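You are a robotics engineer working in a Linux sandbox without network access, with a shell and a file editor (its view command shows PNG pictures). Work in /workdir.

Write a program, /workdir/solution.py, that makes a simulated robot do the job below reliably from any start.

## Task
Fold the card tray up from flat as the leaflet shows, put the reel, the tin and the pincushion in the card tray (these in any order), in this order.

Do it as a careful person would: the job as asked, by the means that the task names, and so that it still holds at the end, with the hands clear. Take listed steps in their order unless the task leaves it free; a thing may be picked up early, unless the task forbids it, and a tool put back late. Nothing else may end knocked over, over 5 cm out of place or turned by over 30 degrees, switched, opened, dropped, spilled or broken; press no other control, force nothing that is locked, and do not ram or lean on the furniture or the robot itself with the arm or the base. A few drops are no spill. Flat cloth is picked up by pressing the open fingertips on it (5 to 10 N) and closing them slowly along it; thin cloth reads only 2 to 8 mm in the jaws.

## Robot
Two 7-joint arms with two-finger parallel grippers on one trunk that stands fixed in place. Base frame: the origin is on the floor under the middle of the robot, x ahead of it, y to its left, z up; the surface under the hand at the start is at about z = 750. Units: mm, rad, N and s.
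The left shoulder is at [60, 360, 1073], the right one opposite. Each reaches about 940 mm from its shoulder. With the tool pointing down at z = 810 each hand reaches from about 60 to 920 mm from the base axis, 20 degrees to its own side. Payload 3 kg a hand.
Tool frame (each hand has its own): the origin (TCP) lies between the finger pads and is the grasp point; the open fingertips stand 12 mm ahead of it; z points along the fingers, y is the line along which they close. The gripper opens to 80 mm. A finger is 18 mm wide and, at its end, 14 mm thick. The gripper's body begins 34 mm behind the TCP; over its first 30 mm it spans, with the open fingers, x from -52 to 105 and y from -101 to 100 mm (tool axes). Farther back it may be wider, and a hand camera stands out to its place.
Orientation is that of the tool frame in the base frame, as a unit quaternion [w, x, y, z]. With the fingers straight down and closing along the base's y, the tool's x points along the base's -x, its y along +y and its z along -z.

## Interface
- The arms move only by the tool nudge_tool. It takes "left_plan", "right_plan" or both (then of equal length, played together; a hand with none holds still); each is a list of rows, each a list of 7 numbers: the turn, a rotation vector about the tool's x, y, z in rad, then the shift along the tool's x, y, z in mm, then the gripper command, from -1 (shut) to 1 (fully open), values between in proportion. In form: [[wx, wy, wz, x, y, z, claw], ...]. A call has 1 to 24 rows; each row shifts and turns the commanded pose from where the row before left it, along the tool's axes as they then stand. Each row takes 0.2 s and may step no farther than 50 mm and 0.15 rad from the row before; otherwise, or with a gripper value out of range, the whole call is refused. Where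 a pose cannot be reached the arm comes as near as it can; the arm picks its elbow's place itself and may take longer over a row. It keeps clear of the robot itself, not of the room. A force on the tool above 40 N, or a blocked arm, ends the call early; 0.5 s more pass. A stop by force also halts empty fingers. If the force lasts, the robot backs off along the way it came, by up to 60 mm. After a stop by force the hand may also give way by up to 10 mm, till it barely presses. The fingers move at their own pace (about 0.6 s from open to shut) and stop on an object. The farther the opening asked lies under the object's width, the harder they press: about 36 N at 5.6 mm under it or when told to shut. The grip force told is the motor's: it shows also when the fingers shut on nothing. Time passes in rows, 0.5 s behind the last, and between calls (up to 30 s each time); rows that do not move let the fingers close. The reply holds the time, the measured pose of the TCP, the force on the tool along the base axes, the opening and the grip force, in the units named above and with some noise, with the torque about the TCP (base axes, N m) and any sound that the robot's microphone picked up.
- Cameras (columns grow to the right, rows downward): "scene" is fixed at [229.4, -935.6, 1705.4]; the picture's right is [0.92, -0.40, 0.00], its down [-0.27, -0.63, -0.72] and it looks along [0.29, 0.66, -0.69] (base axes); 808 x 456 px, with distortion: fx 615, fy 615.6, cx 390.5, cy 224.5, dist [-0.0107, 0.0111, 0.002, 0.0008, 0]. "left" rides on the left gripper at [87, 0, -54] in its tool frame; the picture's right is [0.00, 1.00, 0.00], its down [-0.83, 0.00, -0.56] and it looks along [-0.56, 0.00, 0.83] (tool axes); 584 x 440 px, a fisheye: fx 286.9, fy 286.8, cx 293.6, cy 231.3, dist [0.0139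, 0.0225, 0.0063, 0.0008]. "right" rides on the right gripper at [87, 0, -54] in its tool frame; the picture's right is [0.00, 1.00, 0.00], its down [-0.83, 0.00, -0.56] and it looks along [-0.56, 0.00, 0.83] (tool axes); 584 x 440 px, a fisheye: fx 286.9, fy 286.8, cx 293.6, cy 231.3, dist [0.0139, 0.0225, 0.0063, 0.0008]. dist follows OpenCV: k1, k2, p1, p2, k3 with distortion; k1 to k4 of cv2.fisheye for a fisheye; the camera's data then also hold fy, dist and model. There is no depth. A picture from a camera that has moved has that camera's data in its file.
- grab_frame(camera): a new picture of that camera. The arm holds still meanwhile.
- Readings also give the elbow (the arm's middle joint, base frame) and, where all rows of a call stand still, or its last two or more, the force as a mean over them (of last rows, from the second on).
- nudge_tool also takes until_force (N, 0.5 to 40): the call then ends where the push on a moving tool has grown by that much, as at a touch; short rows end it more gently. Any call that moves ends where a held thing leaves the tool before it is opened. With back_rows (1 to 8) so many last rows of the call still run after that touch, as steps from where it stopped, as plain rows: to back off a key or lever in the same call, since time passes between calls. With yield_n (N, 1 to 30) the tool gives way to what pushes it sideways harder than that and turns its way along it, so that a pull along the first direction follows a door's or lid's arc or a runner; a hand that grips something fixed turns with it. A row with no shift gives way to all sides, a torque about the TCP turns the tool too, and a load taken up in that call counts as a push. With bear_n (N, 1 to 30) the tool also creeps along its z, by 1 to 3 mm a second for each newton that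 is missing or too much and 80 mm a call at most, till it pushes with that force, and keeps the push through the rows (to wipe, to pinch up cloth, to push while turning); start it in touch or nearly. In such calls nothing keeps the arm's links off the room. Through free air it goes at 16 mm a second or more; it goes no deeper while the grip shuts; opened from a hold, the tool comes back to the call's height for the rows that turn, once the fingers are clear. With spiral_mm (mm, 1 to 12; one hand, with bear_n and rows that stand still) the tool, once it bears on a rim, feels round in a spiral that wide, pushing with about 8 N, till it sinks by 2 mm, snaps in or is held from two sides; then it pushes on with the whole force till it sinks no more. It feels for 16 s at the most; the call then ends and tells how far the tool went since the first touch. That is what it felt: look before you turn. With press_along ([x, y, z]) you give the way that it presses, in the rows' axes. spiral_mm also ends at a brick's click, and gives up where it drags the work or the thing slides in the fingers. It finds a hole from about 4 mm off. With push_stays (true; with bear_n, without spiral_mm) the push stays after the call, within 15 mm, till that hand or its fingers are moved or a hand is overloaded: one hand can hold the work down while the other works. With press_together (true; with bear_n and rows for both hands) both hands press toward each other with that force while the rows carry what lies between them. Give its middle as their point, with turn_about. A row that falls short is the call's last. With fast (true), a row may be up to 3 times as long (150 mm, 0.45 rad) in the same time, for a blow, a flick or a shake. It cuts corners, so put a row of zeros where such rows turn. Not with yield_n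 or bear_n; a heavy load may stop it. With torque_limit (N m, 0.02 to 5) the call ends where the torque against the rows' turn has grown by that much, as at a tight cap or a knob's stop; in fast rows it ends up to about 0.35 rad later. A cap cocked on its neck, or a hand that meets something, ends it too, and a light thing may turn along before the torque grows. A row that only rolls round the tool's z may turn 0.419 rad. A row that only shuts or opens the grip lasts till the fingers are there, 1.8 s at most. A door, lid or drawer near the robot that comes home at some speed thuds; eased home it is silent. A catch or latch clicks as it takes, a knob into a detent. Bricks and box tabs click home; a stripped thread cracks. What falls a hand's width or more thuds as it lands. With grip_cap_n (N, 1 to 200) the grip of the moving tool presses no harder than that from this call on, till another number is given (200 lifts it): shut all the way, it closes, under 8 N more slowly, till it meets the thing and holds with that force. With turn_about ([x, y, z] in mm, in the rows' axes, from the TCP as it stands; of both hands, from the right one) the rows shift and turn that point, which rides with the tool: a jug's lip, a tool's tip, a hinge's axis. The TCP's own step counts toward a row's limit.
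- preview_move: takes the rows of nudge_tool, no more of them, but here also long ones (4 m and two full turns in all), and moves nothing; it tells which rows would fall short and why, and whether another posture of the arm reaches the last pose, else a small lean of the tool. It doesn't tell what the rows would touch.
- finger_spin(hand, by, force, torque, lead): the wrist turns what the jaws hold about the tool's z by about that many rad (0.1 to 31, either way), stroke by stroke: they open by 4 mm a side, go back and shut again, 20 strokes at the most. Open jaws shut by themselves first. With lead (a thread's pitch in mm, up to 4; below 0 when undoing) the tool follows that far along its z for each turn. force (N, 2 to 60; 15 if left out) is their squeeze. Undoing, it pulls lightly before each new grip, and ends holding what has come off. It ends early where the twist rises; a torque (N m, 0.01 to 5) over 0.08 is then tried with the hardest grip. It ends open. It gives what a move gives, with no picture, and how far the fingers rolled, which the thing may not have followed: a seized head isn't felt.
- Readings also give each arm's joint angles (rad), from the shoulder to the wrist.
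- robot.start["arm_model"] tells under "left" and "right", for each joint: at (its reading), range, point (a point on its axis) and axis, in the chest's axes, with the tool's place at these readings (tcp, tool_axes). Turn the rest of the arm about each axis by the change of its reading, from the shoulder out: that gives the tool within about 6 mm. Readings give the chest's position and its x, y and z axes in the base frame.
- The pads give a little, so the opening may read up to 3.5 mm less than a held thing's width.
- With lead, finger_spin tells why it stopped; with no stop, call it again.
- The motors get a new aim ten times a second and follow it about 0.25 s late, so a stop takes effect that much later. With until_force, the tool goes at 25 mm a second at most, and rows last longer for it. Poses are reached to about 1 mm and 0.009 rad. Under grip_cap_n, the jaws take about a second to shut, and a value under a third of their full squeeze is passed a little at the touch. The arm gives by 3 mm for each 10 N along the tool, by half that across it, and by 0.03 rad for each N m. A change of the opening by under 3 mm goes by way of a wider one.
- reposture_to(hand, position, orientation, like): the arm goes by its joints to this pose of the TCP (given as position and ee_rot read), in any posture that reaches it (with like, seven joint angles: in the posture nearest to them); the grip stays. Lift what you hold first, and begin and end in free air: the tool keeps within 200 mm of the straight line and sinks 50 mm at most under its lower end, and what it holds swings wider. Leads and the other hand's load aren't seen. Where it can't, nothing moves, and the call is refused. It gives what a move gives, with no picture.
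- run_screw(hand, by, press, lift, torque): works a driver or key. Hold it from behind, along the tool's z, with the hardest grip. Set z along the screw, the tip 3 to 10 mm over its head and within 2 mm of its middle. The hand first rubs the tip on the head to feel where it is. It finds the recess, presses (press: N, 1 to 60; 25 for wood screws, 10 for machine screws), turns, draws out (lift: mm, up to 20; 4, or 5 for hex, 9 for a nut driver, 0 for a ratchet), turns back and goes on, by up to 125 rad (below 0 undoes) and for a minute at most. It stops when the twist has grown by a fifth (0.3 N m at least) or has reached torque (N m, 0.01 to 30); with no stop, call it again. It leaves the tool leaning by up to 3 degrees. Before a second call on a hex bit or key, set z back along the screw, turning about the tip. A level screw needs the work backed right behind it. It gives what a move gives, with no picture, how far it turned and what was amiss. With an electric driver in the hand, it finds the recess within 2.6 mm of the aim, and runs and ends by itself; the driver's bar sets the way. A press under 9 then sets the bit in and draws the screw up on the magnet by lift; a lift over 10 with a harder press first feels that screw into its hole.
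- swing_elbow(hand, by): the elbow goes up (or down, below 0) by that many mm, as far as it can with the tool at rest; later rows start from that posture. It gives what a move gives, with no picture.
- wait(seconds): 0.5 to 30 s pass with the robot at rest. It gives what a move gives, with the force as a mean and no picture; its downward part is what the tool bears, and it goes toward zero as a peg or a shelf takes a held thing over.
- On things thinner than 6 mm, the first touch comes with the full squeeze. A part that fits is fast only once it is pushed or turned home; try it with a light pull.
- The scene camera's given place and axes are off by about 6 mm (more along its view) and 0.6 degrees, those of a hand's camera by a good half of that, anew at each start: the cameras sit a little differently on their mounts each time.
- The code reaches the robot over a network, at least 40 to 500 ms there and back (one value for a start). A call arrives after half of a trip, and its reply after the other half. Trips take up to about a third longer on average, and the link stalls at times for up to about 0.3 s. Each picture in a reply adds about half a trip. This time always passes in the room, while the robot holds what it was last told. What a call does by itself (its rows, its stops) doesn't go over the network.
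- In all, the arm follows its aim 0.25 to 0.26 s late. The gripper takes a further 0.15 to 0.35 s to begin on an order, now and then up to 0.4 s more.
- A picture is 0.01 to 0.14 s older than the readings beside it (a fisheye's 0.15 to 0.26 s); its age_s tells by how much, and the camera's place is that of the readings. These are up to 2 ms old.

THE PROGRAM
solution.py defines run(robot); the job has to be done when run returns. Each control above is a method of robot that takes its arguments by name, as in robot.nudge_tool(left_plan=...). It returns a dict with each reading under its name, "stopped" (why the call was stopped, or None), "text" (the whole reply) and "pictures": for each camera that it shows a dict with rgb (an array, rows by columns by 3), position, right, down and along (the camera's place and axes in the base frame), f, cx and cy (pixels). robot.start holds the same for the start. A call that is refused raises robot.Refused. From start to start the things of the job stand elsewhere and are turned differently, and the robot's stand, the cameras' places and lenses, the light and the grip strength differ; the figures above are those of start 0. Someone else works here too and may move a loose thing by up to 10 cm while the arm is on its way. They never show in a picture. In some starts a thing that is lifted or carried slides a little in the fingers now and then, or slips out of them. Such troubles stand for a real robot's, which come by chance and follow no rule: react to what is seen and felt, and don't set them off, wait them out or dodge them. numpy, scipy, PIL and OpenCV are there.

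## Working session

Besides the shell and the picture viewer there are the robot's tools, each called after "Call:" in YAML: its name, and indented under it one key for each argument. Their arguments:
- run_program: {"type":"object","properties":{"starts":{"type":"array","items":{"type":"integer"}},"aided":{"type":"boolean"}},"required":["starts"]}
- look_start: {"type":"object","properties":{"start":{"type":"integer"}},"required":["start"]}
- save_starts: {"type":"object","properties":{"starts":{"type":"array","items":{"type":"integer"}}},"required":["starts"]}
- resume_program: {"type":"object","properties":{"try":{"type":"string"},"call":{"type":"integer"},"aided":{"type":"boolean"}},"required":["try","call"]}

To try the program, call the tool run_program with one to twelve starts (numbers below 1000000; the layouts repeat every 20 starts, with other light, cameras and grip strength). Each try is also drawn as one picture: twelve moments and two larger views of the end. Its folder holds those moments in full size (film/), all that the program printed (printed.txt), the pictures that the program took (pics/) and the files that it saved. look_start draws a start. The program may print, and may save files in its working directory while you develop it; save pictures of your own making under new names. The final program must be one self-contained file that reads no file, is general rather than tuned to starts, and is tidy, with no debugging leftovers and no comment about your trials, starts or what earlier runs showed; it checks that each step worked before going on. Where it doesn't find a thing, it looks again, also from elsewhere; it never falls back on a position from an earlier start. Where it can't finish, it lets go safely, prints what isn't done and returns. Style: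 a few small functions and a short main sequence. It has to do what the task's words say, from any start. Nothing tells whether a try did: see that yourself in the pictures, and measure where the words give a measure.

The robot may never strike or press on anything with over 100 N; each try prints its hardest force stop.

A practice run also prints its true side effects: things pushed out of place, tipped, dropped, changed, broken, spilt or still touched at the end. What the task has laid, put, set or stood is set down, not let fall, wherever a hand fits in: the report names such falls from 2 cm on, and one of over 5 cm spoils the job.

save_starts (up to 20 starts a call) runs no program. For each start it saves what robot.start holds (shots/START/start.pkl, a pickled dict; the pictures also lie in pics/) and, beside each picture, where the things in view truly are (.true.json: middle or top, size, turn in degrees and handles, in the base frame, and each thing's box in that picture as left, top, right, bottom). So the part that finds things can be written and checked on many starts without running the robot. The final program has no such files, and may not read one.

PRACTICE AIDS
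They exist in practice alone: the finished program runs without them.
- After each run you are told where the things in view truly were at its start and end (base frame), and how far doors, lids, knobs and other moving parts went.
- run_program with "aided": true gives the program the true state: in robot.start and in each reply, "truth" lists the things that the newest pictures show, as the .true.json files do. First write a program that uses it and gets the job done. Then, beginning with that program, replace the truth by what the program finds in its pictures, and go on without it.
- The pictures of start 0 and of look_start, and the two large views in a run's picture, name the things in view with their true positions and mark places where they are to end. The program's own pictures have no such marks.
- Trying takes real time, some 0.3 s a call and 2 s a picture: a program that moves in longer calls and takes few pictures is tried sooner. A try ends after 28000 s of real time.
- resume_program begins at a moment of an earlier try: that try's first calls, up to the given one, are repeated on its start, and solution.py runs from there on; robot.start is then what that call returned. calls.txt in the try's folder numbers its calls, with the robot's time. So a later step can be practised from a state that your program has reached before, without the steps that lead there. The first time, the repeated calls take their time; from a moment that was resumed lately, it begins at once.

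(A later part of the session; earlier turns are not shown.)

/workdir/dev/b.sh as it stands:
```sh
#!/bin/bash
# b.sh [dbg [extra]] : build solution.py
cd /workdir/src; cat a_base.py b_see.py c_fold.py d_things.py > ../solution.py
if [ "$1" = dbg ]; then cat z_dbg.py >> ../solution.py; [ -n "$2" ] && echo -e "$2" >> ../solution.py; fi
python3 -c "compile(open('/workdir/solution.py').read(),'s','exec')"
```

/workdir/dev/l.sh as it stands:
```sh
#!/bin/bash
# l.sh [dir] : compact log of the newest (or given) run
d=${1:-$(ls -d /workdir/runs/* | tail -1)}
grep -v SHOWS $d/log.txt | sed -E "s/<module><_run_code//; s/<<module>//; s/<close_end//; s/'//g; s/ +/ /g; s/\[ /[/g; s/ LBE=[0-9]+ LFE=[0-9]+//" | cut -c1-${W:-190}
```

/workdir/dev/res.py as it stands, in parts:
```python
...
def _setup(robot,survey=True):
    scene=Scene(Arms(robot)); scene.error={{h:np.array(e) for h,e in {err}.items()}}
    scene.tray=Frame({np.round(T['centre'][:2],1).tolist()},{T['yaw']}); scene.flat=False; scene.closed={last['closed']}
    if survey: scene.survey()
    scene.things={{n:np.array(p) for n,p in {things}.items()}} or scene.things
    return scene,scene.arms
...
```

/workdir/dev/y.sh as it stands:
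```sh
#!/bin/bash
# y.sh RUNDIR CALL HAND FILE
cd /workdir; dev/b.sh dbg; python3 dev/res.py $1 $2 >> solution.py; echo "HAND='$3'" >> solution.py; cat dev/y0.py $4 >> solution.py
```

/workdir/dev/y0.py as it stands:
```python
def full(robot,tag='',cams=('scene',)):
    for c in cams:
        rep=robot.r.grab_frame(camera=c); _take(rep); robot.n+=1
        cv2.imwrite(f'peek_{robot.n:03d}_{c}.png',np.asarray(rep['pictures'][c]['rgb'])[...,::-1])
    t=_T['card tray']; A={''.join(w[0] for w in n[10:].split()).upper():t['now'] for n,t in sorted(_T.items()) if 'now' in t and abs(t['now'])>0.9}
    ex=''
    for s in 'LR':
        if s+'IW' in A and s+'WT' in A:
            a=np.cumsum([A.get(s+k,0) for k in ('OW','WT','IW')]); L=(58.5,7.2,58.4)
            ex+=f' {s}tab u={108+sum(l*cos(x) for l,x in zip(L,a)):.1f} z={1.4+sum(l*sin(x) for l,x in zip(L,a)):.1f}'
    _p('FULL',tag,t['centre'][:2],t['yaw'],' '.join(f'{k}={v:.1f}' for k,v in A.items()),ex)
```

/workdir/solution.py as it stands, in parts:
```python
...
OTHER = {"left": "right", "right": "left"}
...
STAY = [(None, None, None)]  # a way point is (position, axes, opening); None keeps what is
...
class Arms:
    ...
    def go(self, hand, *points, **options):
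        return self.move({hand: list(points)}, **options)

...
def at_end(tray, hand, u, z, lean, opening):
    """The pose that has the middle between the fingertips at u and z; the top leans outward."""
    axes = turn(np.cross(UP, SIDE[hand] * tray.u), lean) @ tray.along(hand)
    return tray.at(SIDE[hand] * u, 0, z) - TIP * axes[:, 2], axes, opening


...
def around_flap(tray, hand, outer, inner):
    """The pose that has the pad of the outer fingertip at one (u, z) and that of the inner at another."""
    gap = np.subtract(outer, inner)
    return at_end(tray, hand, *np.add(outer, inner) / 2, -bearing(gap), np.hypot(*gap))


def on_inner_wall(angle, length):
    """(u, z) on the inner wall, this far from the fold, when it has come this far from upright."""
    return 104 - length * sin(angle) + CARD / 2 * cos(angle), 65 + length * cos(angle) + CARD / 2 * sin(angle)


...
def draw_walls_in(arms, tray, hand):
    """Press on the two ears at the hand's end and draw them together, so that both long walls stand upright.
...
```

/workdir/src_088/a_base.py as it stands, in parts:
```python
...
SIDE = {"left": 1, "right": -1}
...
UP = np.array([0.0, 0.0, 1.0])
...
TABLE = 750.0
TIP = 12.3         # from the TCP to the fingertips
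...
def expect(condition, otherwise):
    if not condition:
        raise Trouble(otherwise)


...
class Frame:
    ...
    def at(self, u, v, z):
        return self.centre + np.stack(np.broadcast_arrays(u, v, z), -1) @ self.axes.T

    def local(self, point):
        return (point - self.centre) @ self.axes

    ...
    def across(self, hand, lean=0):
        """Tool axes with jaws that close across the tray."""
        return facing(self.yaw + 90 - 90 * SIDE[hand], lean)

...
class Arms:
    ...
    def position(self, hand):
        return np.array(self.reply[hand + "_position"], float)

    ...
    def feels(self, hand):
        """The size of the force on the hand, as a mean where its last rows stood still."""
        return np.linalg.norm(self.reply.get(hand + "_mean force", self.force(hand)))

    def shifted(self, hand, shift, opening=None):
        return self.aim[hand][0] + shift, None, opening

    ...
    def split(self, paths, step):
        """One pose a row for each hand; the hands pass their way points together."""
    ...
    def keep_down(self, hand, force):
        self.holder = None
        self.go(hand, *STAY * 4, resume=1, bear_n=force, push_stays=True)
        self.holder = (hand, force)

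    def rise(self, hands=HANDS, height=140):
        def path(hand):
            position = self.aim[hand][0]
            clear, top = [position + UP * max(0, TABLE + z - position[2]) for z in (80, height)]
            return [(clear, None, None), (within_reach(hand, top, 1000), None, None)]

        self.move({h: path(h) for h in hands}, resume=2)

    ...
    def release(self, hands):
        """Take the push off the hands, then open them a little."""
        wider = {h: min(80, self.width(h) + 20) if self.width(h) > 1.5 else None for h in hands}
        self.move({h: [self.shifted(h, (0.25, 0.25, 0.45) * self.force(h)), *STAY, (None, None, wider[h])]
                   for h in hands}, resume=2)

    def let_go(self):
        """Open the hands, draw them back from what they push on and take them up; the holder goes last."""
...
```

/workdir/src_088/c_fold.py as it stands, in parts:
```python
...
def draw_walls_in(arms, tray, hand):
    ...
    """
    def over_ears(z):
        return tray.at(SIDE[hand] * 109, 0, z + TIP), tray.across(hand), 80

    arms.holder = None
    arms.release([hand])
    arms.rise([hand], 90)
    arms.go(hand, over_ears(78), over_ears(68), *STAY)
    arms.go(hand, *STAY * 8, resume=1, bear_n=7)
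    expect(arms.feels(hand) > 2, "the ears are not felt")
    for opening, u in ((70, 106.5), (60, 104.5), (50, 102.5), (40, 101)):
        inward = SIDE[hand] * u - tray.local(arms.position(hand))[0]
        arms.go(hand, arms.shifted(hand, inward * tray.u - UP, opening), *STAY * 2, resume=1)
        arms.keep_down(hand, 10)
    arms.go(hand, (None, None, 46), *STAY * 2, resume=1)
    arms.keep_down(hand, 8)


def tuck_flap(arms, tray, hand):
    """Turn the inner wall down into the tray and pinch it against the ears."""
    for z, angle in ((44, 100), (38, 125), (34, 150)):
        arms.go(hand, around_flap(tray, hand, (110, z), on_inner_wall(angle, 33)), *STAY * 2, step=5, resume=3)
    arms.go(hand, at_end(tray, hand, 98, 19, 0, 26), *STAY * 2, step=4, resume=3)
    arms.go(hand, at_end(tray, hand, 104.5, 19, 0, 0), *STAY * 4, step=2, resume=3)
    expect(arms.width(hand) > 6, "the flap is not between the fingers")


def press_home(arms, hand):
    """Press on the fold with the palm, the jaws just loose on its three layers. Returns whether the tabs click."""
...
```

View /workdir/pics/m.png

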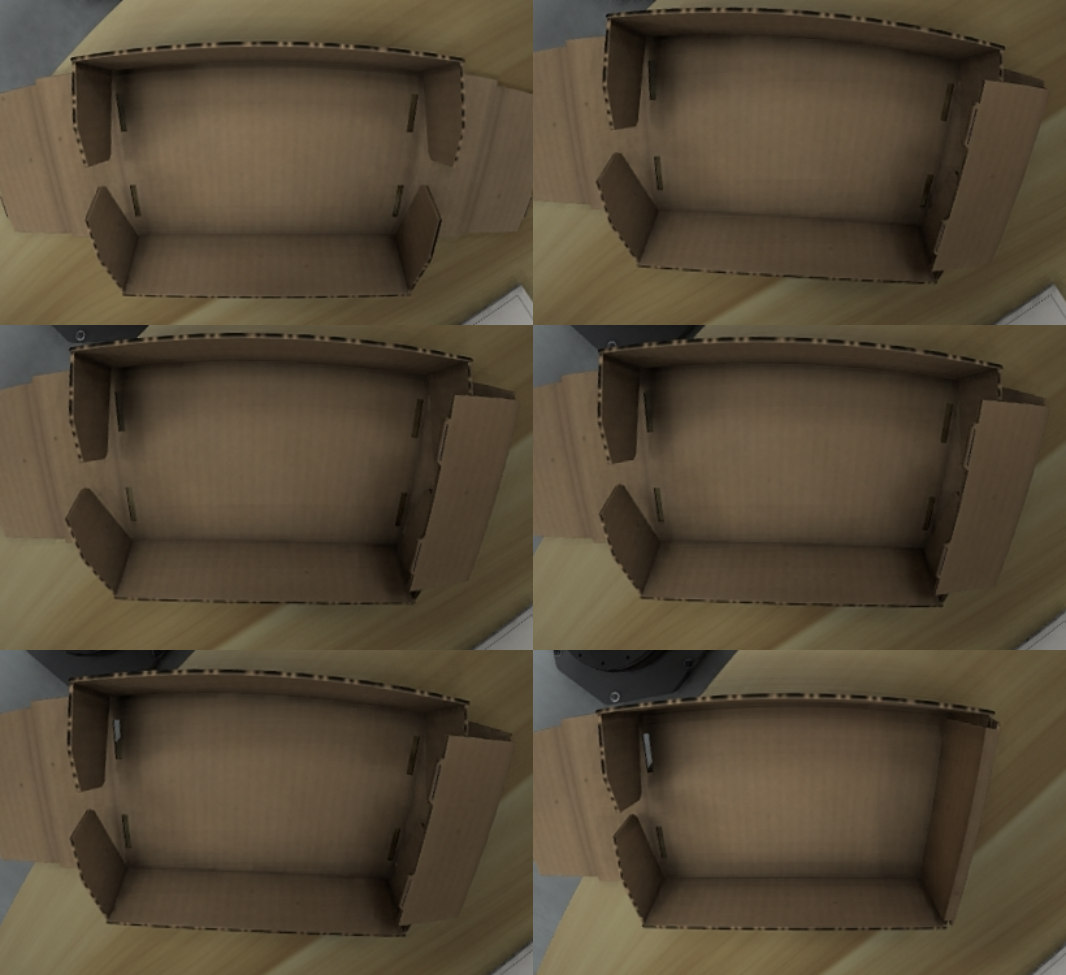

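```bash
cd /workdir && cat > dev/hold.py <<'E'
import glob,re,sys
rows=[]
for d in sorted(sum((glob.glob('runs/'+a+'*') for a in sys.argv[1:]),[])):
    try: L=open(d+'/log.txt').read().split('\n')
    except: continue
    cur=None
    for l in L:
        P=re.findall(r'([lr])(\*?) p\[\s*(\S+)\s+(\S+)\s+([^\s\]]+)\s*\] F\[\s*(\S+)\s+(\S+)\s+([^\s\]]+)\s*\] w([\d.]+)',l)
        n=l.split(' ')[0]
        if ' draw_walls_in<' in l and 'bear_n' in l:
            h=[p for p in P if p[1]][0][0]; cur={'d':d[5:],'n':n,'h':h,'z':[],'u':[],'t':[],'press':0}
        if not cur: continue
        if P:
            H=[p for p in P if p[0]==cur['h']][0]
            if 'keep_down<draw_walls_in' in l or (' draw_walls_in<' in l and 'bear_n' in l): cur['z'].append(H[4]); cur['u'].append('%d'%round(abs(float(H[2]))))
            if ' tuck_flap<' in l: cur['t'].append(H[4]); cur['end']=[p for p in P if p[0]!=cur['h']][0][2:4]
            if "'bear_n': 30" in l: cur['press']+=1
        if 'click' in l and 'heard' in l or 'TROUBLE' in l and 'held thing' not in l:
            print(cur['d'],cur['n'],cur['h'],'z',*cur['z'],'u',*cur['u'],'tuck',cur['t'][-1:] ,cur.get('end'),'press',cur['press'],'OK' if 'heard' in l else l.strip()[8:40]); cur=None
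E
python3 dev/hold.py 081 082 088 | sed "s/'//g"
```

```text
081_start11 205 r z 73.8 72.5 71.3 69.9 68.1 70.1 u 108 106 104 103 100 100 tuck [69.9] (104.8, 0.2) press 1 OK
081_start14 214 l z 73.6 72.4 71.1 69.3 67.8 69.6 u 108 106 104 104 101 101 tuck [69.1] (-103.4, -0.4) press 2 OK
081_start18 223 l z 74.3 72.2 70.3 68.8 66.7 69. u 108 106 104 103 100 100 tuck [68.3] (-104.3, -0.2) press 2 OK
081_start19 252 l z 73.7 72.1 70.8 69.5 68.3 69.9 u 106 106 105 103 100 99 tuck [69.5] (-103.3, -0.2) press 2 OK
081_start5 251 r z 74.1 72.4 70.5 68.9 67.2 69. u 108 106 104 103 101 100 tuck [69.] (104.9, -1.) press 3 OK
081_start6 226 r z 73.6 72. 70.3 68.8 66.6 68.5 u 109 106 104 102 101 100 tuck [68.3] (104.4, 1.8) press 2 OK
082_start20 190 l z 73.6 72.3 70.4 69. 67.5 69.3 u 107 106 105 103 101 101 tuck [68.4] (-105.3, -0.1) press 2 OK
082_start21 230 l z 74. 72.3 70.3 68.8 67.1 68.9 u 108 106 104 103 101 101 tuck [68.5] (-103.8, -0.4) press 2 OK
082_start22 221 l z 73.8 72.6 70.4 68.8 66.9 69. u 108 106 104 104 101 100 tuck [69.] (-105.2, 0.4) press 3 OK
082_start23 217 r z 73.1 71.9 70.2 68.9 66.6 68.3 u 108 106 104 103 102 101 tuck [68.3] (103.8, 0.6) press 3 OK
082_start24 205 r z 73.2 72. 70.2 68.6 66.9 68.7 u 108 107 104 103 102 101 tuck [68.5] (105.1, -0.4) press 3 OK
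082_start27 218 l z 73.4 72.3 70.3 69.1 67. 68.7 u 109 105 105 103 101 101 tuck [68.6] (-103.9, -0.9) press 2 OK
082_start28 200 l z 73.6 71.8 70.3 68.6 66.6 68.8 u 109 106 105 103 100 100 tuck [68.4] (-104.9, -0.2) press 4 OK
082_start29 217 r z 74.2 72.9 70.9 69.2 66.9 68.8 u 107 106 105 102 101 101 tuck [68.8] (103.9, -1.2) press 2 OK
088_start25 258 r z 73.6 72.9 71.3 70.1 68.8 70.1 u 107 107 105 102 102 101 tuck [63.6] (106.7, 0.7) press 5 the tabs have not clicked
088_start25 327 r z 73. 71.5 70.1 64.8 64.7 65.2 u 107 106 104 102 101 101 tuck [65.4] (99.7, 0.4) press 6 the tabs have not clicked
088_start25 400 r z 72.7 71.5 69.8 64.8 64.9 65. u 107 107 105 102 101 101 tuck [65.1] (102.2, 0.2) press 6 the tabs have not clicked
088_start25 474 r z 73.4 72.2 70.8 69.4 64.7 65. u 108 106 105 102 101 101 tuck [65.7] (103.7, 1.1) press 5 the tabs have not clicked
088_start25 543 r z 73.6 72.2 70.6 69.4 67.7 69.4 u 110 106 104 102 101 100 tuck [69.2] (102.4, -0.4) press 1 OK
088_start26 223 r z 73.7 72.6 71.2 69.1 67.2 69.2 u 108 106 105 102 101 100 tuck [69.] (104.3, 0.9) press 2 OK
088_start30 201 r z 74.2 72.4 70.6 68.9 66.8 68.7 u 108 106 105 102 101 101 tuck [68.3] (104.7, 0.7) press 2 OK
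088_start31 205 r z 73.8 72.1 70.5 68.9 67.2 68.9 u 108 107 104 102 101 100 tuck [65.3] (105.6, 1.3) press 6 the tabs have not clicked
088_start31 280 r z 73.3 71.6 70. 68.9 67.2 69. u 110 107 104 102 101 101 tuck [67.8] (102.7, -0.2) press 1 OK
088_start32 231 r z 74.1 72.4 70.8 69.4 67.5 69.5 u 107 107 104 102 101 101 tuck [69.2] (105.2, 0.4) press 2 OK
088_start33 205 r z 73.9 72.6 70.8 69.6 68.2 69.8 u 108 106 105 103 101 100 tuck [69.4] (104.3, -0.6) press 2 OK
088_start34 204 l z 73.8 72.7 71. 69.7 67.7 69.7 u 109 106 104 103 101 100 tuck [69.4] (-104.3, 0.6) press 3 OK
088_start35 225 l z 73.4 72.1 70.5 68.8 66.9 68.7 u 108 106 105 102 101 101 tuck [68.4] (-104., 1.1) press 2 OK
088_start36 200 l z 74.6 73.3 71.9 69.8 68. 69.8 u 109 106 106 103 102 101 tuck [70.] (-105.6, -0.3) press 3 OK
088_start37 203 r z 73.5 72.1 70.1 68.3 66.1 68.1 u 110 106 104 103 101 100 tuck [67.9] (104.5, 0.2) press 4 OK
088_start38 234 l z 74.1 72.8 71.2 69.6 67.5 69.3 u 108 106 106 102 101 100 tuck [69.1] (-103.3, 0.5) press 4 OK
088_start39 230 l z 73.8 72.7 71.1 69.5 67.6 69.1 u 109 106 105 103 101 100 tuck [68.8] (-103.8, -0.3) press 2 OK
```

```bash
cd /workdir && cat > dev/y1.py <<'E'
def _run0(robot):
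    scene,arms=_setup(robot,False); tray=scene.tray; hand=HAND; other=OTHER[hand]
    kd=arms.keep_down
    def keep(h,f):
        kd(h,f); full(robot,'',('scene',other))
    arms.keep_down=keep
    full(robot,'',('scene',))
    draw_walls_in(arms,tray,other)
    for z, angle in ((44, 100), (38, 125), (34, 150)):
        arms.go(hand, around_flap(tray, hand, (110, z), on_inner_wall(angle, 33)), *STAY * 2, step=5, resume=3)
        full(robot,'',('scene',other))
    arms.go(hand, at_end(tray, hand, 98, 19, 0, 26), *STAY * 2, step=4, resume=3)
    full(robot,'',('scene',other))
E
dev/y.sh runs/088_start25 254 left dev/y1.py; grep -n "scene.tray=Frame" solution.py | cut -c1-150
```

```text
1262:    scene.tray=Frame([541.9, 53.7],54.17155910800915); scene.flat=False; scene.closed=[]
```

Call:
resume_program:
  try: "088_start25"
  call: 254
  aided: true

```text
start 25: the program ran to its end; ended at 504 s after 37 calls; force stops 0; side effects: kit tray left back ear is still touched; kit tray right side is still touched; kit tray right inner is still touched; kit tray right roll is still touched; picture: runs/089_start25/film.png
truly, at the start (base frame, mm): card tray middle [618.0, 15.0, 751.0], turned 72.0 degrees; reel middle [593.0, -273.0, 774.0], turned -17.0 degrees; card tray inside top [614.0, 16.0, 753.0], turned 72.0 degrees; tin middle [689.0, -255.0, 764.0], turned -6.0 degrees; pincushion middle [469.0, 142.0, 767.0], turned -175.0 degrees; card tray right back ear middle [569.0, 172.0, 751.0], turned to 0.0 degrees (shut 90.0, open 0.0); card tray back wall middle [526.0, 44.0, 751.0], turned to 0.0 degrees (shut 90.0, open 0.0); card tray right outer wall middle [659.0, 146.0, 751.0], turned to 0.0 degrees (shut 90.0, open 0.0); card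 tray right wall top middle [669.0, 177.0, 751.0], turned to 0.0 degrees (shut 90.0, open 0.0); card tray right inner wall middle [679.0, 207.0, 751.0], turned to 0.0 degrees (shut 90.0, open 0.0); card tray left inner wall middle [556.0, -177.0, 751.0], turned to 0.0 degrees (shut 90.0, open 0.0); card tray left back ear middle [487.0, -85.0, 751.0], turned to 0.0 degrees (shut 90.0, open 0.0); card tray left wall top middle [566.0, -147.0, 751.0], turned to 0.0 degrees (shut 90.0, open 0.0); card tray right front ear middle [748.0, 114.0, 751.0], turned to 0.0 degrees (shut 90.0, open 0.0); card tray front wall middle [709.0, -14.0, 751.0], turned to 0.0 degrees (shut 90.0, open 0.0); card tray left front ear middle [666.0, -142.0, 751.0], turned to 0.0 degrees (shut 90.0, open 0.0)
truly, at the end (base frame, mm): card tray middle [539.0, 58.0, 751.0], turned 52.0 degrees; reel middle [587.0, -353.0, 774.0], turned -17.0 degrees; card tray inside top [536.0, 60.0, 753.0], turned 52.0 degrees; tin middle [691.0, -275.0, 764.0], turned -6.0 degrees; pincushion middle [465.0, 273.0, 767.0], turned -176.0 degrees; card tray right inner wall middle [596.0, 132.0, 790.0], turned to 133.5 degrees (shut 90.0, open 0.0); card tray right outer wall middle [605.0, 143.0, 781.0], turned to 90.4 degrees (shut 90.0, open 0.0); card tray right wall top middle [604.0, 142.0, 813.0], turned to 22.4 degrees (shut 90.0, open 0.0); card tray right back ear middle [575.0, 163.0, 778.0], turned to 89.9 degrees (shut 90.0, open 0.0); card tray right front ear middle [634.0, 117.0, 782.0], turned to 89.9 degrees (shut 90.0, open 0.0); card tray left front ear middle [502.0, -56.0, 782.0], turned to 76.0 degrees (shut 90.0, open 0.0); card tray left back ear middle [445.0, -4.0, 778.0], turned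 to 87.3 degrees (shut 90.0, open 0.0); card tray left outer wall middle [455.0, -51.0, 752.0], turned to 0.3 degrees (shut 90.0, open 0.0); card tray left wall top middle [435.0, -77.0, 752.0], turned to -0.0 degrees (shut 90.0, open 0.0); card tray back wall middle [487.0, 98.0, 781.0], turned to 91.7 degrees (shut 90.0, open 0.0); card tray front wall middle [594.0, 15.0, 781.0], turned to 84.7 degrees (shut 90.0, open 0.0)
truly, parts that move: card tray right back ear turns from 90 (shut) to 0 (open) degrees: 0 at the start, -4.1 to 157.1 on the way, 89.9 at the end; card tray back wall turns from 90 (shut) to 0 (open) degrees: 0 at the start, 0 to 138.6 on the way, 91.7 at the end; card tray right outer wall turns from 90 (shut) to 0 (open) degrees: 0 at the start, -0.1 to 90.4 on the way, 90.4 at the end; card tray right wall top turns from 90 (shut) to 0 (open) degrees: 0 at the start, 0 to 22.4 on the way, 22.4 at the end; card tray right inner wall turns from 90 (shut) to 0 (open) degrees: 0 at the start, 0 to 134.9 on the way, 133.5 at the end; card tray left inner wall turns from 90 (shut) to 0 (open) degrees: 0 at the start, 0 to 0 on the way, -0 at the end; card tray left back ear turns from 90 (shut) to 0 (open) degrees: 0 at the start, -4.1 to 164.1 on the way, 87.3 at the end; card tray left wall top turns from 90 (shut) to 0 (open) degrees: 0 at the start, 0 to 0 on the way, -0 at the end
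```

```bash
cd /workdir && W=200 dev/l.sh runs/089_start25 | grep -v "^[0-9]* release\|rise"; ls runs/089_start25/peek*; python3 - <<'E'
import cv2,glob,numpy as np
fs=sorted(glob.glob('runs/089_start25/peek*right.png'))
ims=[cv2.imread(f)[170:400,130:460] for f in fs]
ims=[cv2.resize(i,None,fx=1.25,fy=1.25) for i in ims][:9]
cv2.imwrite('pics/m.png',np.vstack([np.hstack(ims[i:i+3]) for i in (0,3,6)]))
E
```

```text
FULL [544.0, 55.0] 54.0 BW=74.6 FW=89.7 LBE=85.8 LFE=78.6 RBE=92.3 RFE=90.0 RIW=60.7 ROW=90.4 RWT=21.4 Rtab u=47.0 z=74.2
4 draw_walls_in l p[96.6 -1.1 71.4] F[-0.4 0.3 1.6] w47.0 g0 | r* p[-107.7 -0. 79.9] F[0.8 -0.3 0.1] w80.1 g0 
5 draw_walls_in {bear_n: 7} l p[96.6 -1.1 71.4] F[-0.3 0.8 2. ] w47.0 g0 | r* p[-106.2 -1.6 73.7] F[-0.9 -2.5 7.3] w79.8 g0 
6 draw_walls_in l p[96.6 -1.1 71.5] F[-0.9 0.4 2.6] w47.0 g1 | r* p[-107. -1. 72.5] F[-0.7 -0.4 6.5] w69.5 g0 
7 keep_down<keep {bear_n: 10, push_stays: True} l p[96.6 -1.1 71.5] F[0.3 -0.4 0.5] w47.0 g1 | r* p[-106.8 -1.2 72.3] F[-2.3 -0.6 10. ] w69.1 g0 
FULL [542.0, 55.0] 53.0 BW=74.6 FW=80.0 LBE=86.5 LFE=78.6 RBE=90.3 RFE=90.1 RIW=63.7 ROW=90.0 RWT=19.2 Rtab u=47.7 z=73.9
10 draw_walls_in l p[96.5 -1. 71.5] F[-0.1 -0.3 0.9] w47.0 g1 | r* p[-104.2 -0.5 71.2] F[-1.6 -0.3 9.3] w59.9 g0 
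11 keep_down<keep {bear_n: 10, push_stays: True} l p[96.5 -1. 71.5] F[-0.3 0. 2.6] w47.0 g0 | r* p[-104.1 -0.4 71.2] F[-2. -0.3 10. ] w60.0 g0 
FULL [542.0, 55.0] 53.0 BW=74.6 FW=82.7 LBE=90.6 LFE=82.5 RBE=89.7 RFE=89.7 RIW=63.7 ROW=90.1 RWT=19.2 Rtab u=47.6 z=73.8
14 draw_walls_in l p[96.5 -1. 71.5] F[0.5 -1. 1.8] w47.0 g0 | r* p[-103.4 -0.1 69.9] F[-1.8 -0.8 10.9] w49.1 g0 
15 keep_down<keep {bear_n: 10, push_stays: True} l p[96.5 -1. 71.5] F[-0.3 -1.3 2.5] w47.5 g0 | r* p[-103.4 -0.1 69.9] F[-0.7 0.8 9.5] w49.2 g0 
FULL [542.0, 55.0] 53.0 BW=74.6 FW=85.0 LBE=91.5 LFE=83.4 RBE=89.7 RFE=89.7 RIW=63.7 ROW=90.1 RWT=19.1 Rtab u=47.6 z=73.9
18 draw_walls_in l p[96.5 -1. 71.5] F[0.4 0.2 1.8] w47.2 g1 | r* p[-101.4 -0. 68.4] F[-1.5 -1. 8.3] w40.0 g0 
19 keep_down<keep {bear_n: 10, push_stays: True} l p[96.5 -1. 71.5] F[1.2 0.4 0.9] w47.2 g0 | r* p[-101.3 -0.1 68.4] F[-1.4 0.1 8.4] w39.9 g0 
FULL [542.0, 55.0] 53.0 BW=74.6 FW=87.7 LBE=94.5 LFE=86.3 RBE=89.7 RFE=89.7 RIW=63.8 ROW=90.1 RWT=19.0 Rtab u=47.6 z=73.9
22 draw_walls_in l p[96.5 -1. 71.5] F[0.4 -0.8 2.1] w47.2 g0 | r* p[-100.5 -0.3 69.7] F[-1.4 0.9 13.1] w45.0 g0 
23 keep_down<keep {bear_n: 8, push_stays: True} l p[96.5 -1. 71.5] F[-0.6 0.2 2.8] w47.2 g1 | r* p[-100.7 -0.2 69.8] F[-1. 0.4 9. ] w45.4 g0 
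FULL [542.0, 55.0] 53.0 BW=74.6 FW=84.9 LBE=95.7 LFE=87.4 RBE=89.7 RFE=89.7 RIW=63.8 ROW=90.1 RWT=19.0 Rtab u=47.6 z=73.9
26 l* p[95.1 0.1 63.8] F[0.4 -0.7 0.1] w43.2 g3 | r p[-100.7 -0.2 69.8] F[-1.1 -0.8 6.2] w45.4 g0 
FULL [542.0, 55.0] 53.0 BW=85.0 FW=84.9 LBE=96.5 LFE=87.8 RBE=90.0 RFE=90.0 RIW=81.9 ROW=90.4 RWT=18.5 Rtab u=47.9 z=55.8
29 l* p[96.1 -0.4 55.3] F[-1.9 0.8 2.9] w35.5 g1 | r p[-101. -0.3 65.7] F[0.7 -2.6 5. ] w45.5 g0 
FULL [535.0, 51.0] 52.0 BW=91.9 FW=83.7 LBE=95.7 LFE=78.8 RBE=89.4 RFE=88.5 RIW=111.9 ROW=83.9 RWT=15.7 Rtab u=63.2 z=36.2
32 l* p[99.6 -0.1 48.8] F[-1.7 -0.5 3. ] w23.9 g1 | r p[-100.6 -0. 65.1] F[-0.4 -2.2 7.8] w45.2 g0 
FULL [536.0, 53.0] 52.0 BW=91.9 FW=85.2 LBE=92.8 LFE=78.7 RBE=89.6 RFE=89.6 RIW=134.8 ROW=90.0 RWT=17.5 Rtab u=78.7 z=15.1
35 l* p[98.2 -0.2 32.1] F[-1.7 0.8 3.3] w26.2 g2 | r p[-100.7 0.2 65.1] F[0.1 -0.9 7.7] w45.2 g0 
FULL [539.0, 58.0] 52.0 BW=91.7 FW=84.7 LBE=87.3 LFE=76.0 RBE=89.9 RFE=89.9 RIW=133.5 ROW=90.4 RWT=22.4 Rtab u=81.3 z=13.1
runs/089_start25/peek_001_scene.png
runs/089_start25/peek_008_scene.png
runs/089_start25/peek_009_right.png
runs/089_start25/peek_012_scene.png
runs/089_start25/peek_013_right.png
runs/089_start25/peek_016_scene.png
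runs/089_start25/peek_017_right.png
runs/089_start25/peek_020_scene.png
runs/089_start25/peek_021_right.png
runs/089_start25/peek_024_scene.png
runs/089_start25/peek_025_right.png
runs/089_start25/peek_027_scene.png
runs/089_start25/peek_028_right.png
runs/089_start25/peek_030_scene.png
runs/089_start25/peek_031_right.png
runs/089_start25/peek_033_scene.png
runs/089_start25/peek_034_right.png
runs/089_start25/peek_036_scene.png
runs/089_start25/peek_037_right.png
```

View /workdir/pics/m.png

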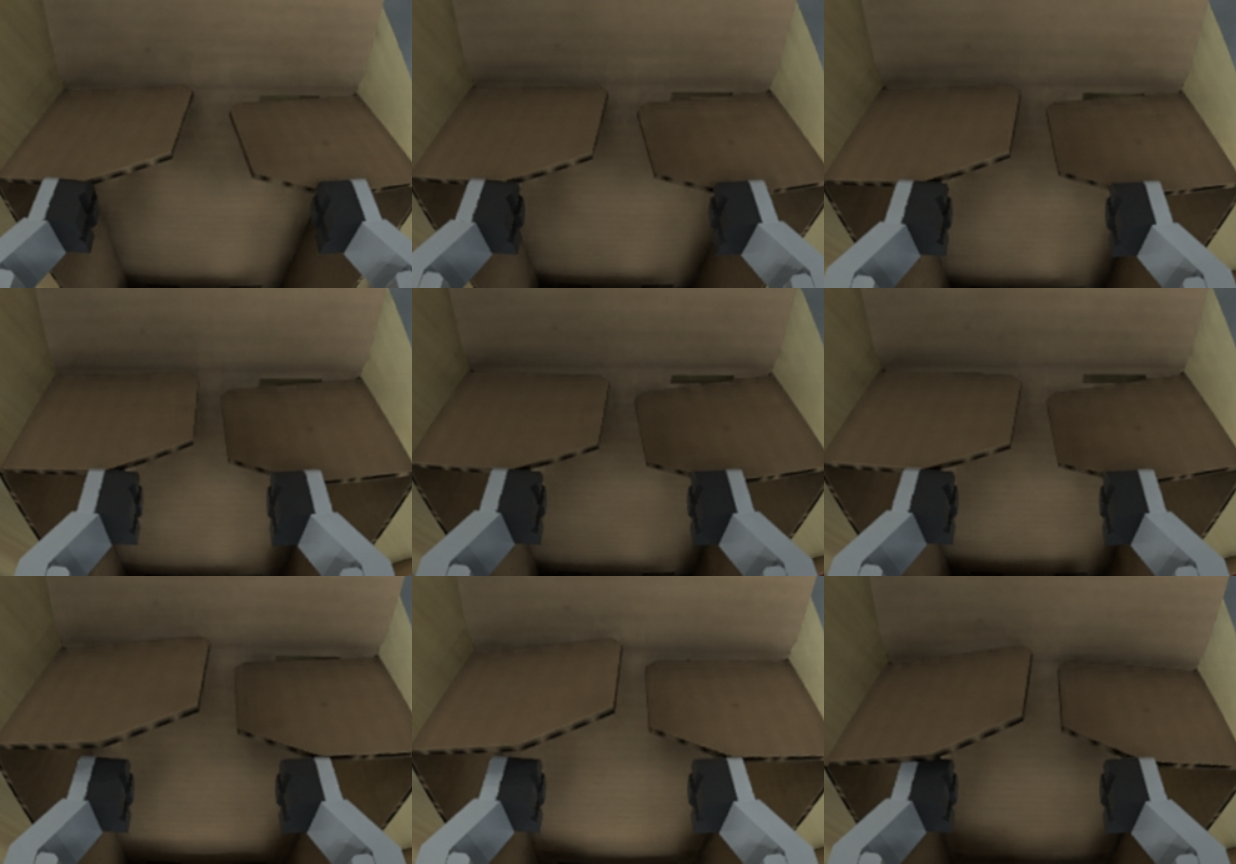

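```bash
cd /workdir && for d in runs/081* runs/079* runs/066*; do echo -n "${d#runs/} "; awk '/===== close_end/{c++; if(c==1) printf "%s ", $3} c==1 && /LOOK/{print $4,$5,$6,$7,$8,$9,$10,$11; exit}' $d/log.txt; echo; done | grep -v "^$"; W=175 dev/l.sh runs/088_start26 | awk '/===== close_end .right/{c++} c>=1' | awk '/TROUBLE the tabs/{t++} t<1' | grep -v "start_flap\|pinch_wall\|grab\|travel" | head -32 | cut -c1-150
```

```text
081_start11 ['left'] BW=75 FW=71 LBE=83 LFE=80 RBE=82 RFE=85  
081_start14 ['right'] BW=77 FW=70 LBE=82 LFE=85 RBE=84 RFE=80  
081_start18 ['right'] BW=75 FW=71 LBE=82 LFE=86 RBE=85 RFE=81  
081_start19 ['right'] BW=70 FW=76 LBE=81 LFE=84 RBE=84 RFE=81  
081_start5 ['left'] BW=75 FW=72 LBE=84 LFE=80 RBE=81 RFE=84  
081_start6 ['left'] BW=78 FW=71 LBE=88 LFE=80 RBE=84 RFE=85  
079_start0 ['right'] BW=77 FW=71 LBE=84 LFE=83 RBE=85 RFE=80  
079_start10 ['left'] BW=69 FW=76 LBE=89 LFE=82 LIW=1? RBE=80 RFE=87 
079_start11 
079_start14 
079_start17 ['left'] BW=70 FW=79 LBE=85 LFE=86 RBE=83 RFE=89  
079_start18 
066_start3 ['left'] BW=70 FW=76 LBE=86 LFE=83 RBE=80 RFE=88  
066_start4 ['left'] BW=71 FW=78 LBE=87 LFE=87 RBE=82 RFE=89  
066_start5 ['left'] BW=76 FW=68 LBE=86 LFE=79 RBE=82 RFE=84  
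066_start6 ['left'] BW=80 FW=72 LBE=88 LFE=80 RBE=85 RFE=86 RWT=1 
066_start7 ['right'] BW=70 FW=77 LBE=80 LFE=85 RBE=83 RFE=82 RIW=1? 
066_start8 ['right'] BW=79 FW=66 LBE=86 LFE=87 RBE=87 RFE=82  
===== close_end [right] t 452.9 {reel: array([405., -519.]), tin: array([769. , -292.4]), pincushion: array([451.5, 274.5])}
258 LOOK left 
 FIT 15 [510.6 69.8] 52.7 0.63 
263 keep_down<hold_wall {bear_n: 14, push_stays: True} l* p[77.1 66.5 34.6] F[-1.8 4.2 11.9] w2.6 g29 | r p[-248.2 2.6 136.4] F[0.5 1.5 0.2] w0.0 g23 
272 sweep<raise_flap l p[78.4 65.2 33.3] F[2.7 -0.4 11.2] w2.6 g29 | r* p[-154.5 0.8 98.4] F[-2.1 0.1 2.1] w0.0 g22 
273 sweep<raise_flap l p[78.4 65.2 33.1] F[0.8 0.6 14.1] w2.6 g29 | r* p[-88.3 0.6 94.8] F[-0.5 2. 2.3] w0.0 g23 
274 straddle<raise_flap l p[78.2 65.3 33. ] F[1.1 0.1 13.1] w2.6 g29 | r* p[-119.1 -0.1 75.4] F[-0. -0.3 2.3] w62.2 g0 
275 straddle<raise_flap l p[78.2 65.3 32.9] F[2.1 -0.1 12.9] w2.6 g29 | r* p[-96.9 -0.8 70.2] F[-0.2 -0.3 2.4] w47.3 g0 
276 tuck_flap l p[78.2 65.3 32.8] F[0.8 1.5 15.4] w2.6 g29 | r* p[-96.3 -0.6 62.5] F[-0.2 -0.2 1.8] w42.4 g0 
277 tuck_flap l p[78.1 65.8 32.7] F[2. 0.5 13.1] w2.6 g29 | r* p[-97.2 -0.1 53.7] F[0.2 -0.6 0.3] w35.0 g1 
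278 tuck_flap l p[78. 65.7 32.6] F[0.1 0.8 14.5] w2.6 g29 | r* p[-99.5 -0.4 46.8] F[0.4 1.6 1.8] w24.0 g2 
279 tuck_flap l p[77.9 65.7 32.5] F[1.2 -0.5 14.3] w2.6 g29 | r* p[-98.1 -0.6 32.1] F[-0.3 0.7 5.2] w26.9 g1 
280 tuck_flap l p[77.5 65.4 32.3] F[-0.2 0.9 15.1] w2.6 g30 | r* p[-105.5 0.1 30.1] F[-2.3 -0.6 1.7] w8.7 g29 
281 press_home l p[77.5 65.3 32.2] F[-0.9 1.4 12.1] w2.6 g29 | r* p[-104.2 -0.2 30.7] F[2.1 0.2 0.4] w13.3 g1 
282 press_home l p[77.5 65.3 32.1] F[-1.1 1.9 15.3] w2.6 g29 | r* p[-104.6 -0.2 30.4] F[0.1 -0.2 1.1] w10.5 g7 
283 press_home {bear_n: 15} l p[77.5 65.3 32. ] F[2.1 -1. 10.4] w2.6 g29 | r* p[-104.8 -0.1 30.3] F[-4.9 0.5 14.3] w10.5 g8 
284 press_home {bear_n: 30} l p[77.6 65.4 31.9] F[1.1 -0.3 16. ] w2.6 g29 | r* p[-104.3 -0.2 29.1] F[-8.5 0.7 28.4] w11.5 g9 
285 press_home {bear_n: 2} l p[77.6 65.4 31.8] F[1.9 -0. 13.5] w2.6 g29 | r* p[-104.8 -0.1 30.4] F[-0.2 0.2 2.2] w23.8 g0 [stopped in row 5 (right han
286 press_home {bear_n: 2} l p[77.5 65.4 31.7] F[3.3 -0.5 13. ] w2.6 g29 | r* p[-103.8 -0.1 28.8] F[-3.5 0.3 16.5] w12.8 g9 
287 press_home l p[77.4 65.4 31.6] F[-1.7 2.4 15.1] w2.6 g29 | r* p[-105.1 -0.2 29.9] F[0.7 -0.1 0.7] w17.2 g0 
288 press_home l p[77.4 65.4 31.6] F[-0.5 1.8 14.5] w2.6 g29 | r* p[-105.3 -0.1 29.8] F[0.6 0.2 2.8] w9.0 g16 
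289 press_home {bear_n: 15} l p[77.4 65.4 31.5] F[-0.1 -0.1 12.5] w2.6 g29 | r* p[-105.3 -0.1 29.8] F[-3.4 0.7 15.4] w9.0 g17 
290 press_home {bear_n: 30} l p[77.4 65.4 31.4] F[2.6 0.9 15.5] w2.6 g29 | r* p[-105.1 -0.1 29.6] F[-10.3 0.5 29.9] w9.1 g17 
291 press_home {bear_n: 2} l p[77.4 65.4 31.3] F[1.1 0.5 15.4] w2.6 g29 | r* p[-105.3 -0.1 29.7] F[-0.2 -0.4 2.3] w9.0 g16 
292 press_home l p[77.4 65.4 31.2] F[1.9 0.6 14.2] w2.6 g29 | r* p[-105.3 -0.1 29.7] F[-0.9 -1. 3. ] w13.1 g0 
293 press_home l p[77.2 65.1 31. ] F[2.5 0. 10.9] w2.6 g29 | r* p[-105.3 -0. 29.7] F[-0.5 0.5 3. ] w10.2 g0 
294 press_home {bear_n: 15} l p[77.2 65.1 30.8] F[-0.5 2. 14. ] w2.6 g29 | r* p[-104.6 -0. 28.8] F[-3.3 1.4 15.4] w10.3 g5 
295 press_home {bear_n: 30} l p[77.2 65.1 30.7] F[0.8 2.9 15.7] w2.6 g29 | r* p[-104.5 0. 28.6] F[-9.7 2.3 29.1] w10.5 g5 
296 press_home {bear_n: 2} l p[77.2 65.1 30.7] F[-1.4 2. 14.7] w2.6 g29 | r* p[-105.8 -0.1 29.9] F[1. -1. 2.2] w23.7 g0 [stopped in row 4 (right hand)
297 press_home {bear_n: 2} l p[77.2 65.1 30.6] F[0.5 1.6 13. ] w2.6 g29 | r* p[-104.9 0.2 28.7] F[-0.7 0.4 6.7] w10.8 g3 
298 press_home l p[77.1 65. 30.5] F[-0.5 2. 11.5] w2.6 g30 | r* p[-105.3 0.3 29.6] F[1.8 0.3 0.3] w15.4 g1 
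299 press_home l p[77.3 65.2 30.3] F[1.4 0.1 14.4] w2.6 g29 | r* p[-105.4 0.3 29.5] F[-0.8 -0.6 3.1] w9.8 g2 
```

```bash
cd /workdir && python3 - <<'E'
p='src/c_fold.py'; s=open(p).read()
old=s[s.index("    def over_ears(z):"):s.index("def tuck_flap")]
new='''    def over_ears(z):
        return tray.at(SIDE[hand] * 111, 0, z + TIP), tray.across(hand), 80

    def shift_to(u, opening):
        inward = SIDE[hand] * u - tray.local(arms.position(hand))[0]
        arms.go(hand, arms.shifted(hand, inward * tray.u - UP, opening), *STAY * 2, resume=1)

    arms.holder = None
    arms.release([hand])
    arms.rise([hand], 90)
    arms.go(hand, over_ears(78), over_ears(69), *STAY)
    shift_to(111, 80)
    arms.go(hand, *STAY * 8, resume=1, bear_n=7)
    expect(arms.feels(hand) > 2, "the ears are not felt")
    for u, opening in ((108.5, 70), (106.5, 60), (104.5, 50), (103, 40)):
        shift_to(u, opening)
        arms.keep_down(hand, 10)
    arms.go(hand, (None, None, 46), *STAY * 2, resume=1)
    arms.keep_down(hand, 8)
    expect(arms.position(hand)[2] > TABLE + TIP + 54, "the fingers have slipped off the ears")


'''
open(p,'w').write(s.replace(old,new))
E
cat > dev/y1.py <<'E'
def _run0(robot):
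    scene,arms=_setup(robot,False); tray=scene.tray; hand=HAND; other=OTHER[hand]
    full(robot,'',('scene',))
    draw_walls_in(arms,tray,other)
    full(robot,'',('scene',other))
    tuck_flap(arms,tray,hand)
    full(robot,'',('scene',other))
    print(press_home(arms,hand))
    arms.let_go()
E
dev/y.sh runs/088_start25 254 left dev/y1.py; grep -n "release<draw_walls_in" runs/088_start{25,31}/log.txt runs/081_start{19,6}/log.txt | cut -c1-70
```

```text
runs/088_start25/log.txt:380:255 release<draw_walls_in  l p[96.5 -0.9 
runs/088_start25/log.txt:454:324 release<draw_walls_in  l p[96.3 -1.7 
runs/088_start25/log.txt:532:397 release<draw_walls_in  l p[97.5 -0.3 
runs/088_start25/log.txt:611:471 release<draw_walls_in  l p[97.  -1.5 
runs/088_start25/log.txt:685:540 release<draw_walls_in  l p[96.   1.5 
runs/088_start31/log.txt:315:202 release<draw_walls_in  l p[96.3 -0.1 
runs/088_start31/log.txt:395:277 release<draw_walls_in  l p[98.  -0.7 
runs/081_start19/log.txt:374:249 release<draw_walls_in  l* p[ 77.2 -67
runs/081_start6/log.txt:340:223 release<draw_walls_in  l p[97.  -2.3 7
```

Call:
resume_program:
  try: "088_start25"
  call: 254
  aided: true

```text
start 25: the program ran to its end; ended at 530 s after 42 calls; force stops 0; side effects: none; picture: runs/090_start25/film.png
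truly, at the start (base frame, mm): card tray middle [618.0, 15.0, 751.0], turned 72.0 degrees; reel middle [593.0, -273.0, 774.0], turned -17.0 degrees; card tray inside top [614.0, 16.0, 753.0], turned 72.0 degrees; tin middle [689.0, -255.0, 764.0], turned -6.0 degrees; pincushion middle [469.0, 142.0, 767.0], turned -175.0 degrees; card tray right back ear middle [569.0, 172.0, 751.0], turned to 0.0 degrees (shut 90.0, open 0.0); card tray back wall middle [526.0, 44.0, 751.0], turned to 0.0 degrees (shut 90.0, open 0.0); card tray right outer wall middle [659.0, 146.0, 751.0], turned to 0.0 degrees (shut 90.0, open 0.0); card tray right wall top middle [669.0, 177.0, 751.0], turned to 0.0 degrees (shut 90.0, open 0.0); card tray right inner wall middle [679.0, 207.0, 751.0], turned to 0.0 degrees (shut 90.0, open 0.0); card tray left inner wall middle [556.0, -177.0, 751.0], turned to 0.0 degrees (shut 90.0, open 0.0); card tray left back ear middle [487.0, -85.0, 751.0], turned to 0.0 degrees (shut 90.0, open 0.0); card tray left wall top middle [566.0, -147.0, 751.0], turned to 0.0 degrees (shut 90.0, open 0.0); card tray right front ear middle [748.0, 114.0, 751.0], turned to 0.0 degrees (shut 90.0, open 0.0); card tray front wall middle [709.0, -14.0, 751.0], turned to 0.0 degrees (shut 90.0, open 0.0); card tray left front ear middle [666.0, -142.0, 751.0], turned to 0.0 degrees (shut 90.0, open 0.0)
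truly, at the end (base frame, mm): card tray middle [541.0, 55.0, 751.0], turned 54.0 degrees; reel middle [587.0, -353.0, 774.0], turned -17.0 degrees; card tray inside top [538.0, 57.0, 753.0], turned 54.0 degrees; tin middle [691.0, -275.0, 764.0], turned -6.0 degrees; pincushion middle [465.0, 273.0, 767.0], turned -176.0 degrees; card tray right wall top middle [603.0, 140.0, 810.0], turned to 79.1 degrees (shut 90.0, open 0.0); card tray right inner wall middle [600.0, 137.0, 782.0], turned to 100.1 degrees (shut 90.0, open 0.0); card tray right outer wall middle [604.0, 143.0, 781.0], turned to 89.6 degrees (shut 90.0, open 0.0); card tray right front ear middle [633.0, 118.0, 781.0], turned to 89.6 degrees (shut 90.0, open 0.0); card tray right back ear middle [572.0, 162.0, 781.0], turned to 89.6 degrees (shut 90.0, open 0.0); card tray left back ear middle [448.0, -10.0, 781.0], turned to 86.2 degrees (shut 90.0, open 0.0); card tray left front ear middle [508.0, -57.0, 780.0], turned to 79.0 degrees (shut 90.0, open 0.0); card tray left outer wall middle [461.0, -57.0, 752.0], turned to 0.6 degrees (shut 90.0, open 0.0); card tray left wall top middle [442.0, -83.0, 752.0], turned to -0.0 degrees (shut 90.0, open 0.0); card tray front wall middle [596.0, 15.0, 781.0], turned to 87.5 degrees (shut 90.0, open 0.0); card tray back wall middle [486.0, 94.0, 781.0], turned to 87.5 degrees (shut 90.0, open 0.0)
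truly, parts that move: card tray right back ear turns from 90 (shut) to 0 (open) degrees: 0 at the start, 0 to 92.3 on the way, 89.6 at the end; card tray back wall turns from 90 (shut) to 0 (open) degrees: 0 at the start, 0 to 89 on the way, 87.5 at the end; card tray right outer wall turns from 90 (shut) to 0 (open) degrees: 0 at the start, 0 to 90.5 on the way, 89.6 at the end; card tray right wall top turns from 90 (shut) to 0 (open) degrees: 0 at the start, 0 to 80.2 on the way, 79.1 at the end; card tray right inner wall turns from 90 (shut) to 0 (open) degrees: 0 at the start, 0 to 137 on the way, 100.1 at the end; card tray left inner wall turns from 90 (shut) to 0 (open) degrees: 0 at the start, 0 to 0 on the way, -0 at the end; card tray left back ear turns from 90 (shut) to 0 (open) degrees: 0 at the start, 0 to 100.8 on the way, 86.2 at the end; card tray left wall top turns from 90 (shut) to 0 (open) degrees: 0 at the start, 0 to 0 on the way, -0 at the end
True
```

```bash
cd /workdir && W=170 dev/l.sh runs/090_start25 | grep -E "FULL|keep_down|bear_n: 30|bear_n: 7|tuck"; python3 - <<'E'
import cv2,glob,numpy as np
fs=sorted(glob.glob('runs/090_start25/peek*right.png'))
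ims=[cv2.resize(cv2.imread(f)[170:400,130:460],None,fx=1.5,fy=1.5) for f in fs]
cv2.imwrite('pics/m.png',np.hstack(ims))
E
dev/y.sh runs/088_start31 201 left dev/y1.py
```

```text
FULL [544.0, 55.0] 54.0 BW=74.6 FW=89.7 LBE=85.8 LFE=78.6 RBE=92.3 RFE=90.0 RIW=60.7 ROW=90.4 RWT=21.4 Rtab u=47.0 z=74.2
6 draw_walls_in {bear_n: 7} l p[96.7 -1.1 71.1] F[0.7 0.1 1.5] w46.9 g0 | r* p[-110.7 -1.6 73.8] F[-0.7 -1.9 6.1] w79.6 g0 
8 keep_down<draw_walls_in {bear_n: 10, push_stays: True} l p[96.6 -1.1 71.2] F[-0.2 0.4 2.3] w46.9 g0 | r* p[-108.6 -1.1 72.3] F[-1.3 -1.8 9. ] w69.1 g0 
10 keep_down<draw_walls_in {bear_n: 10, push_stays: True} l p[96.6 -1.1 71.2] F[0. -0.2 2.8] w46.9 g0 | r* p[-106.5 -0.8 70.9] F[-0.3 -0.6 9.6] w59.5 g0 
12 keep_down<draw_walls_in {bear_n: 10, push_stays: True} l p[96.6 -1.1 71.2] F[0.4 -0.3 1.7] w46.9 g1 | r* p[-104.8 -0.2 69.2] F[-2.2 0.5 11.5] w49.0 g0 
14 keep_down<draw_walls_in {bear_n: 10, push_stays: True} l p[96.6 -1.1 71.2] F[-0.8 0.1 1.6] w47.2 g1 | r* p[-102.5 0. 67.5] F[-1.2 -0.2 9. ] w39.6 g0 
16 keep_down<draw_walls_in {bear_n: 8, push_stays: True} l p[96.6 -1.1 71.1] F[-0.8 0.6 1.8] w47.2 g1 | r* p[-102.8 0. 69.4] F[1.1 -0.5 6.6] w45.4 g0 
FULL [542.0, 55.0] 54.0 BW=86.1 FW=86.1 LBE=98.6 LFE=87.9 RBE=89.6 RFE=89.6 RIW=64.2 ROW=90.0 RWT=18.8 Rtab u=47.7 z=73.8
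19 tuck_flap l* p[95.7 0.3 63.8] F[1.3 -1. 0.8] w43.0 g2 | r p[-102.6 0.1 69.3] F[0.5 -0.3 6.6] w45.4 g0 
20 tuck_flap l* p[96.5 -0.1 55.1] F[-0. 0.2 2.6] w35.4 g2 | r p[-102.4 0.2 69.2] F[-0.3 -0.3 8.8] w45.3 g0 
21 tuck_flap l* p[99.6 -0.1 48.4] F[1.1 0.5 2.7] w23.1 g3 | r p[-102.3 0. 69.2] F[-0.2 2.3 10.8] w45.3 g0 
22 tuck_flap l* p[96.5 -0.6 32.1] F[-2.1 1.5 4.1] w26.4 g1 | r p[-102.8 0. 69.2] F[0.8 -0.9 5.9] w45.4 g0 
23 tuck_flap l* p[103.6 -0.2 30.8] F[-2.4 -0.8 -0.4] w8.7 g35 | r p[-102.8 0.1 69. ] F[0. -1.2 7.2] w45.4 g0 
FULL [540.0, 53.0] 54.0 BW=86.7 FW=86.6 LBE=99.4 LFE=89.4 RBE=89.9 RFE=89.9 RIW=122.1 ROW=90.5 RWT=57.3 Rtab u=101.3 z=5.3
31 press_home {bear_n: 30} l* p[104.2 -2. 28.7] F[-4.5 10. 29.4] w10.8 g8 | r p[-103.1 0.3 68.8] F[0.7 -0.4 8.2] w45.0 g0 
37 press_home {bear_n: 30} l* p[105.5 -1.8 27.6] F[-4.7 11. 28.3] w9.3 g10 | r p[-103.2 0.3 68.6] F[0.9 -0.6 8. ] w45.3 g0 
```

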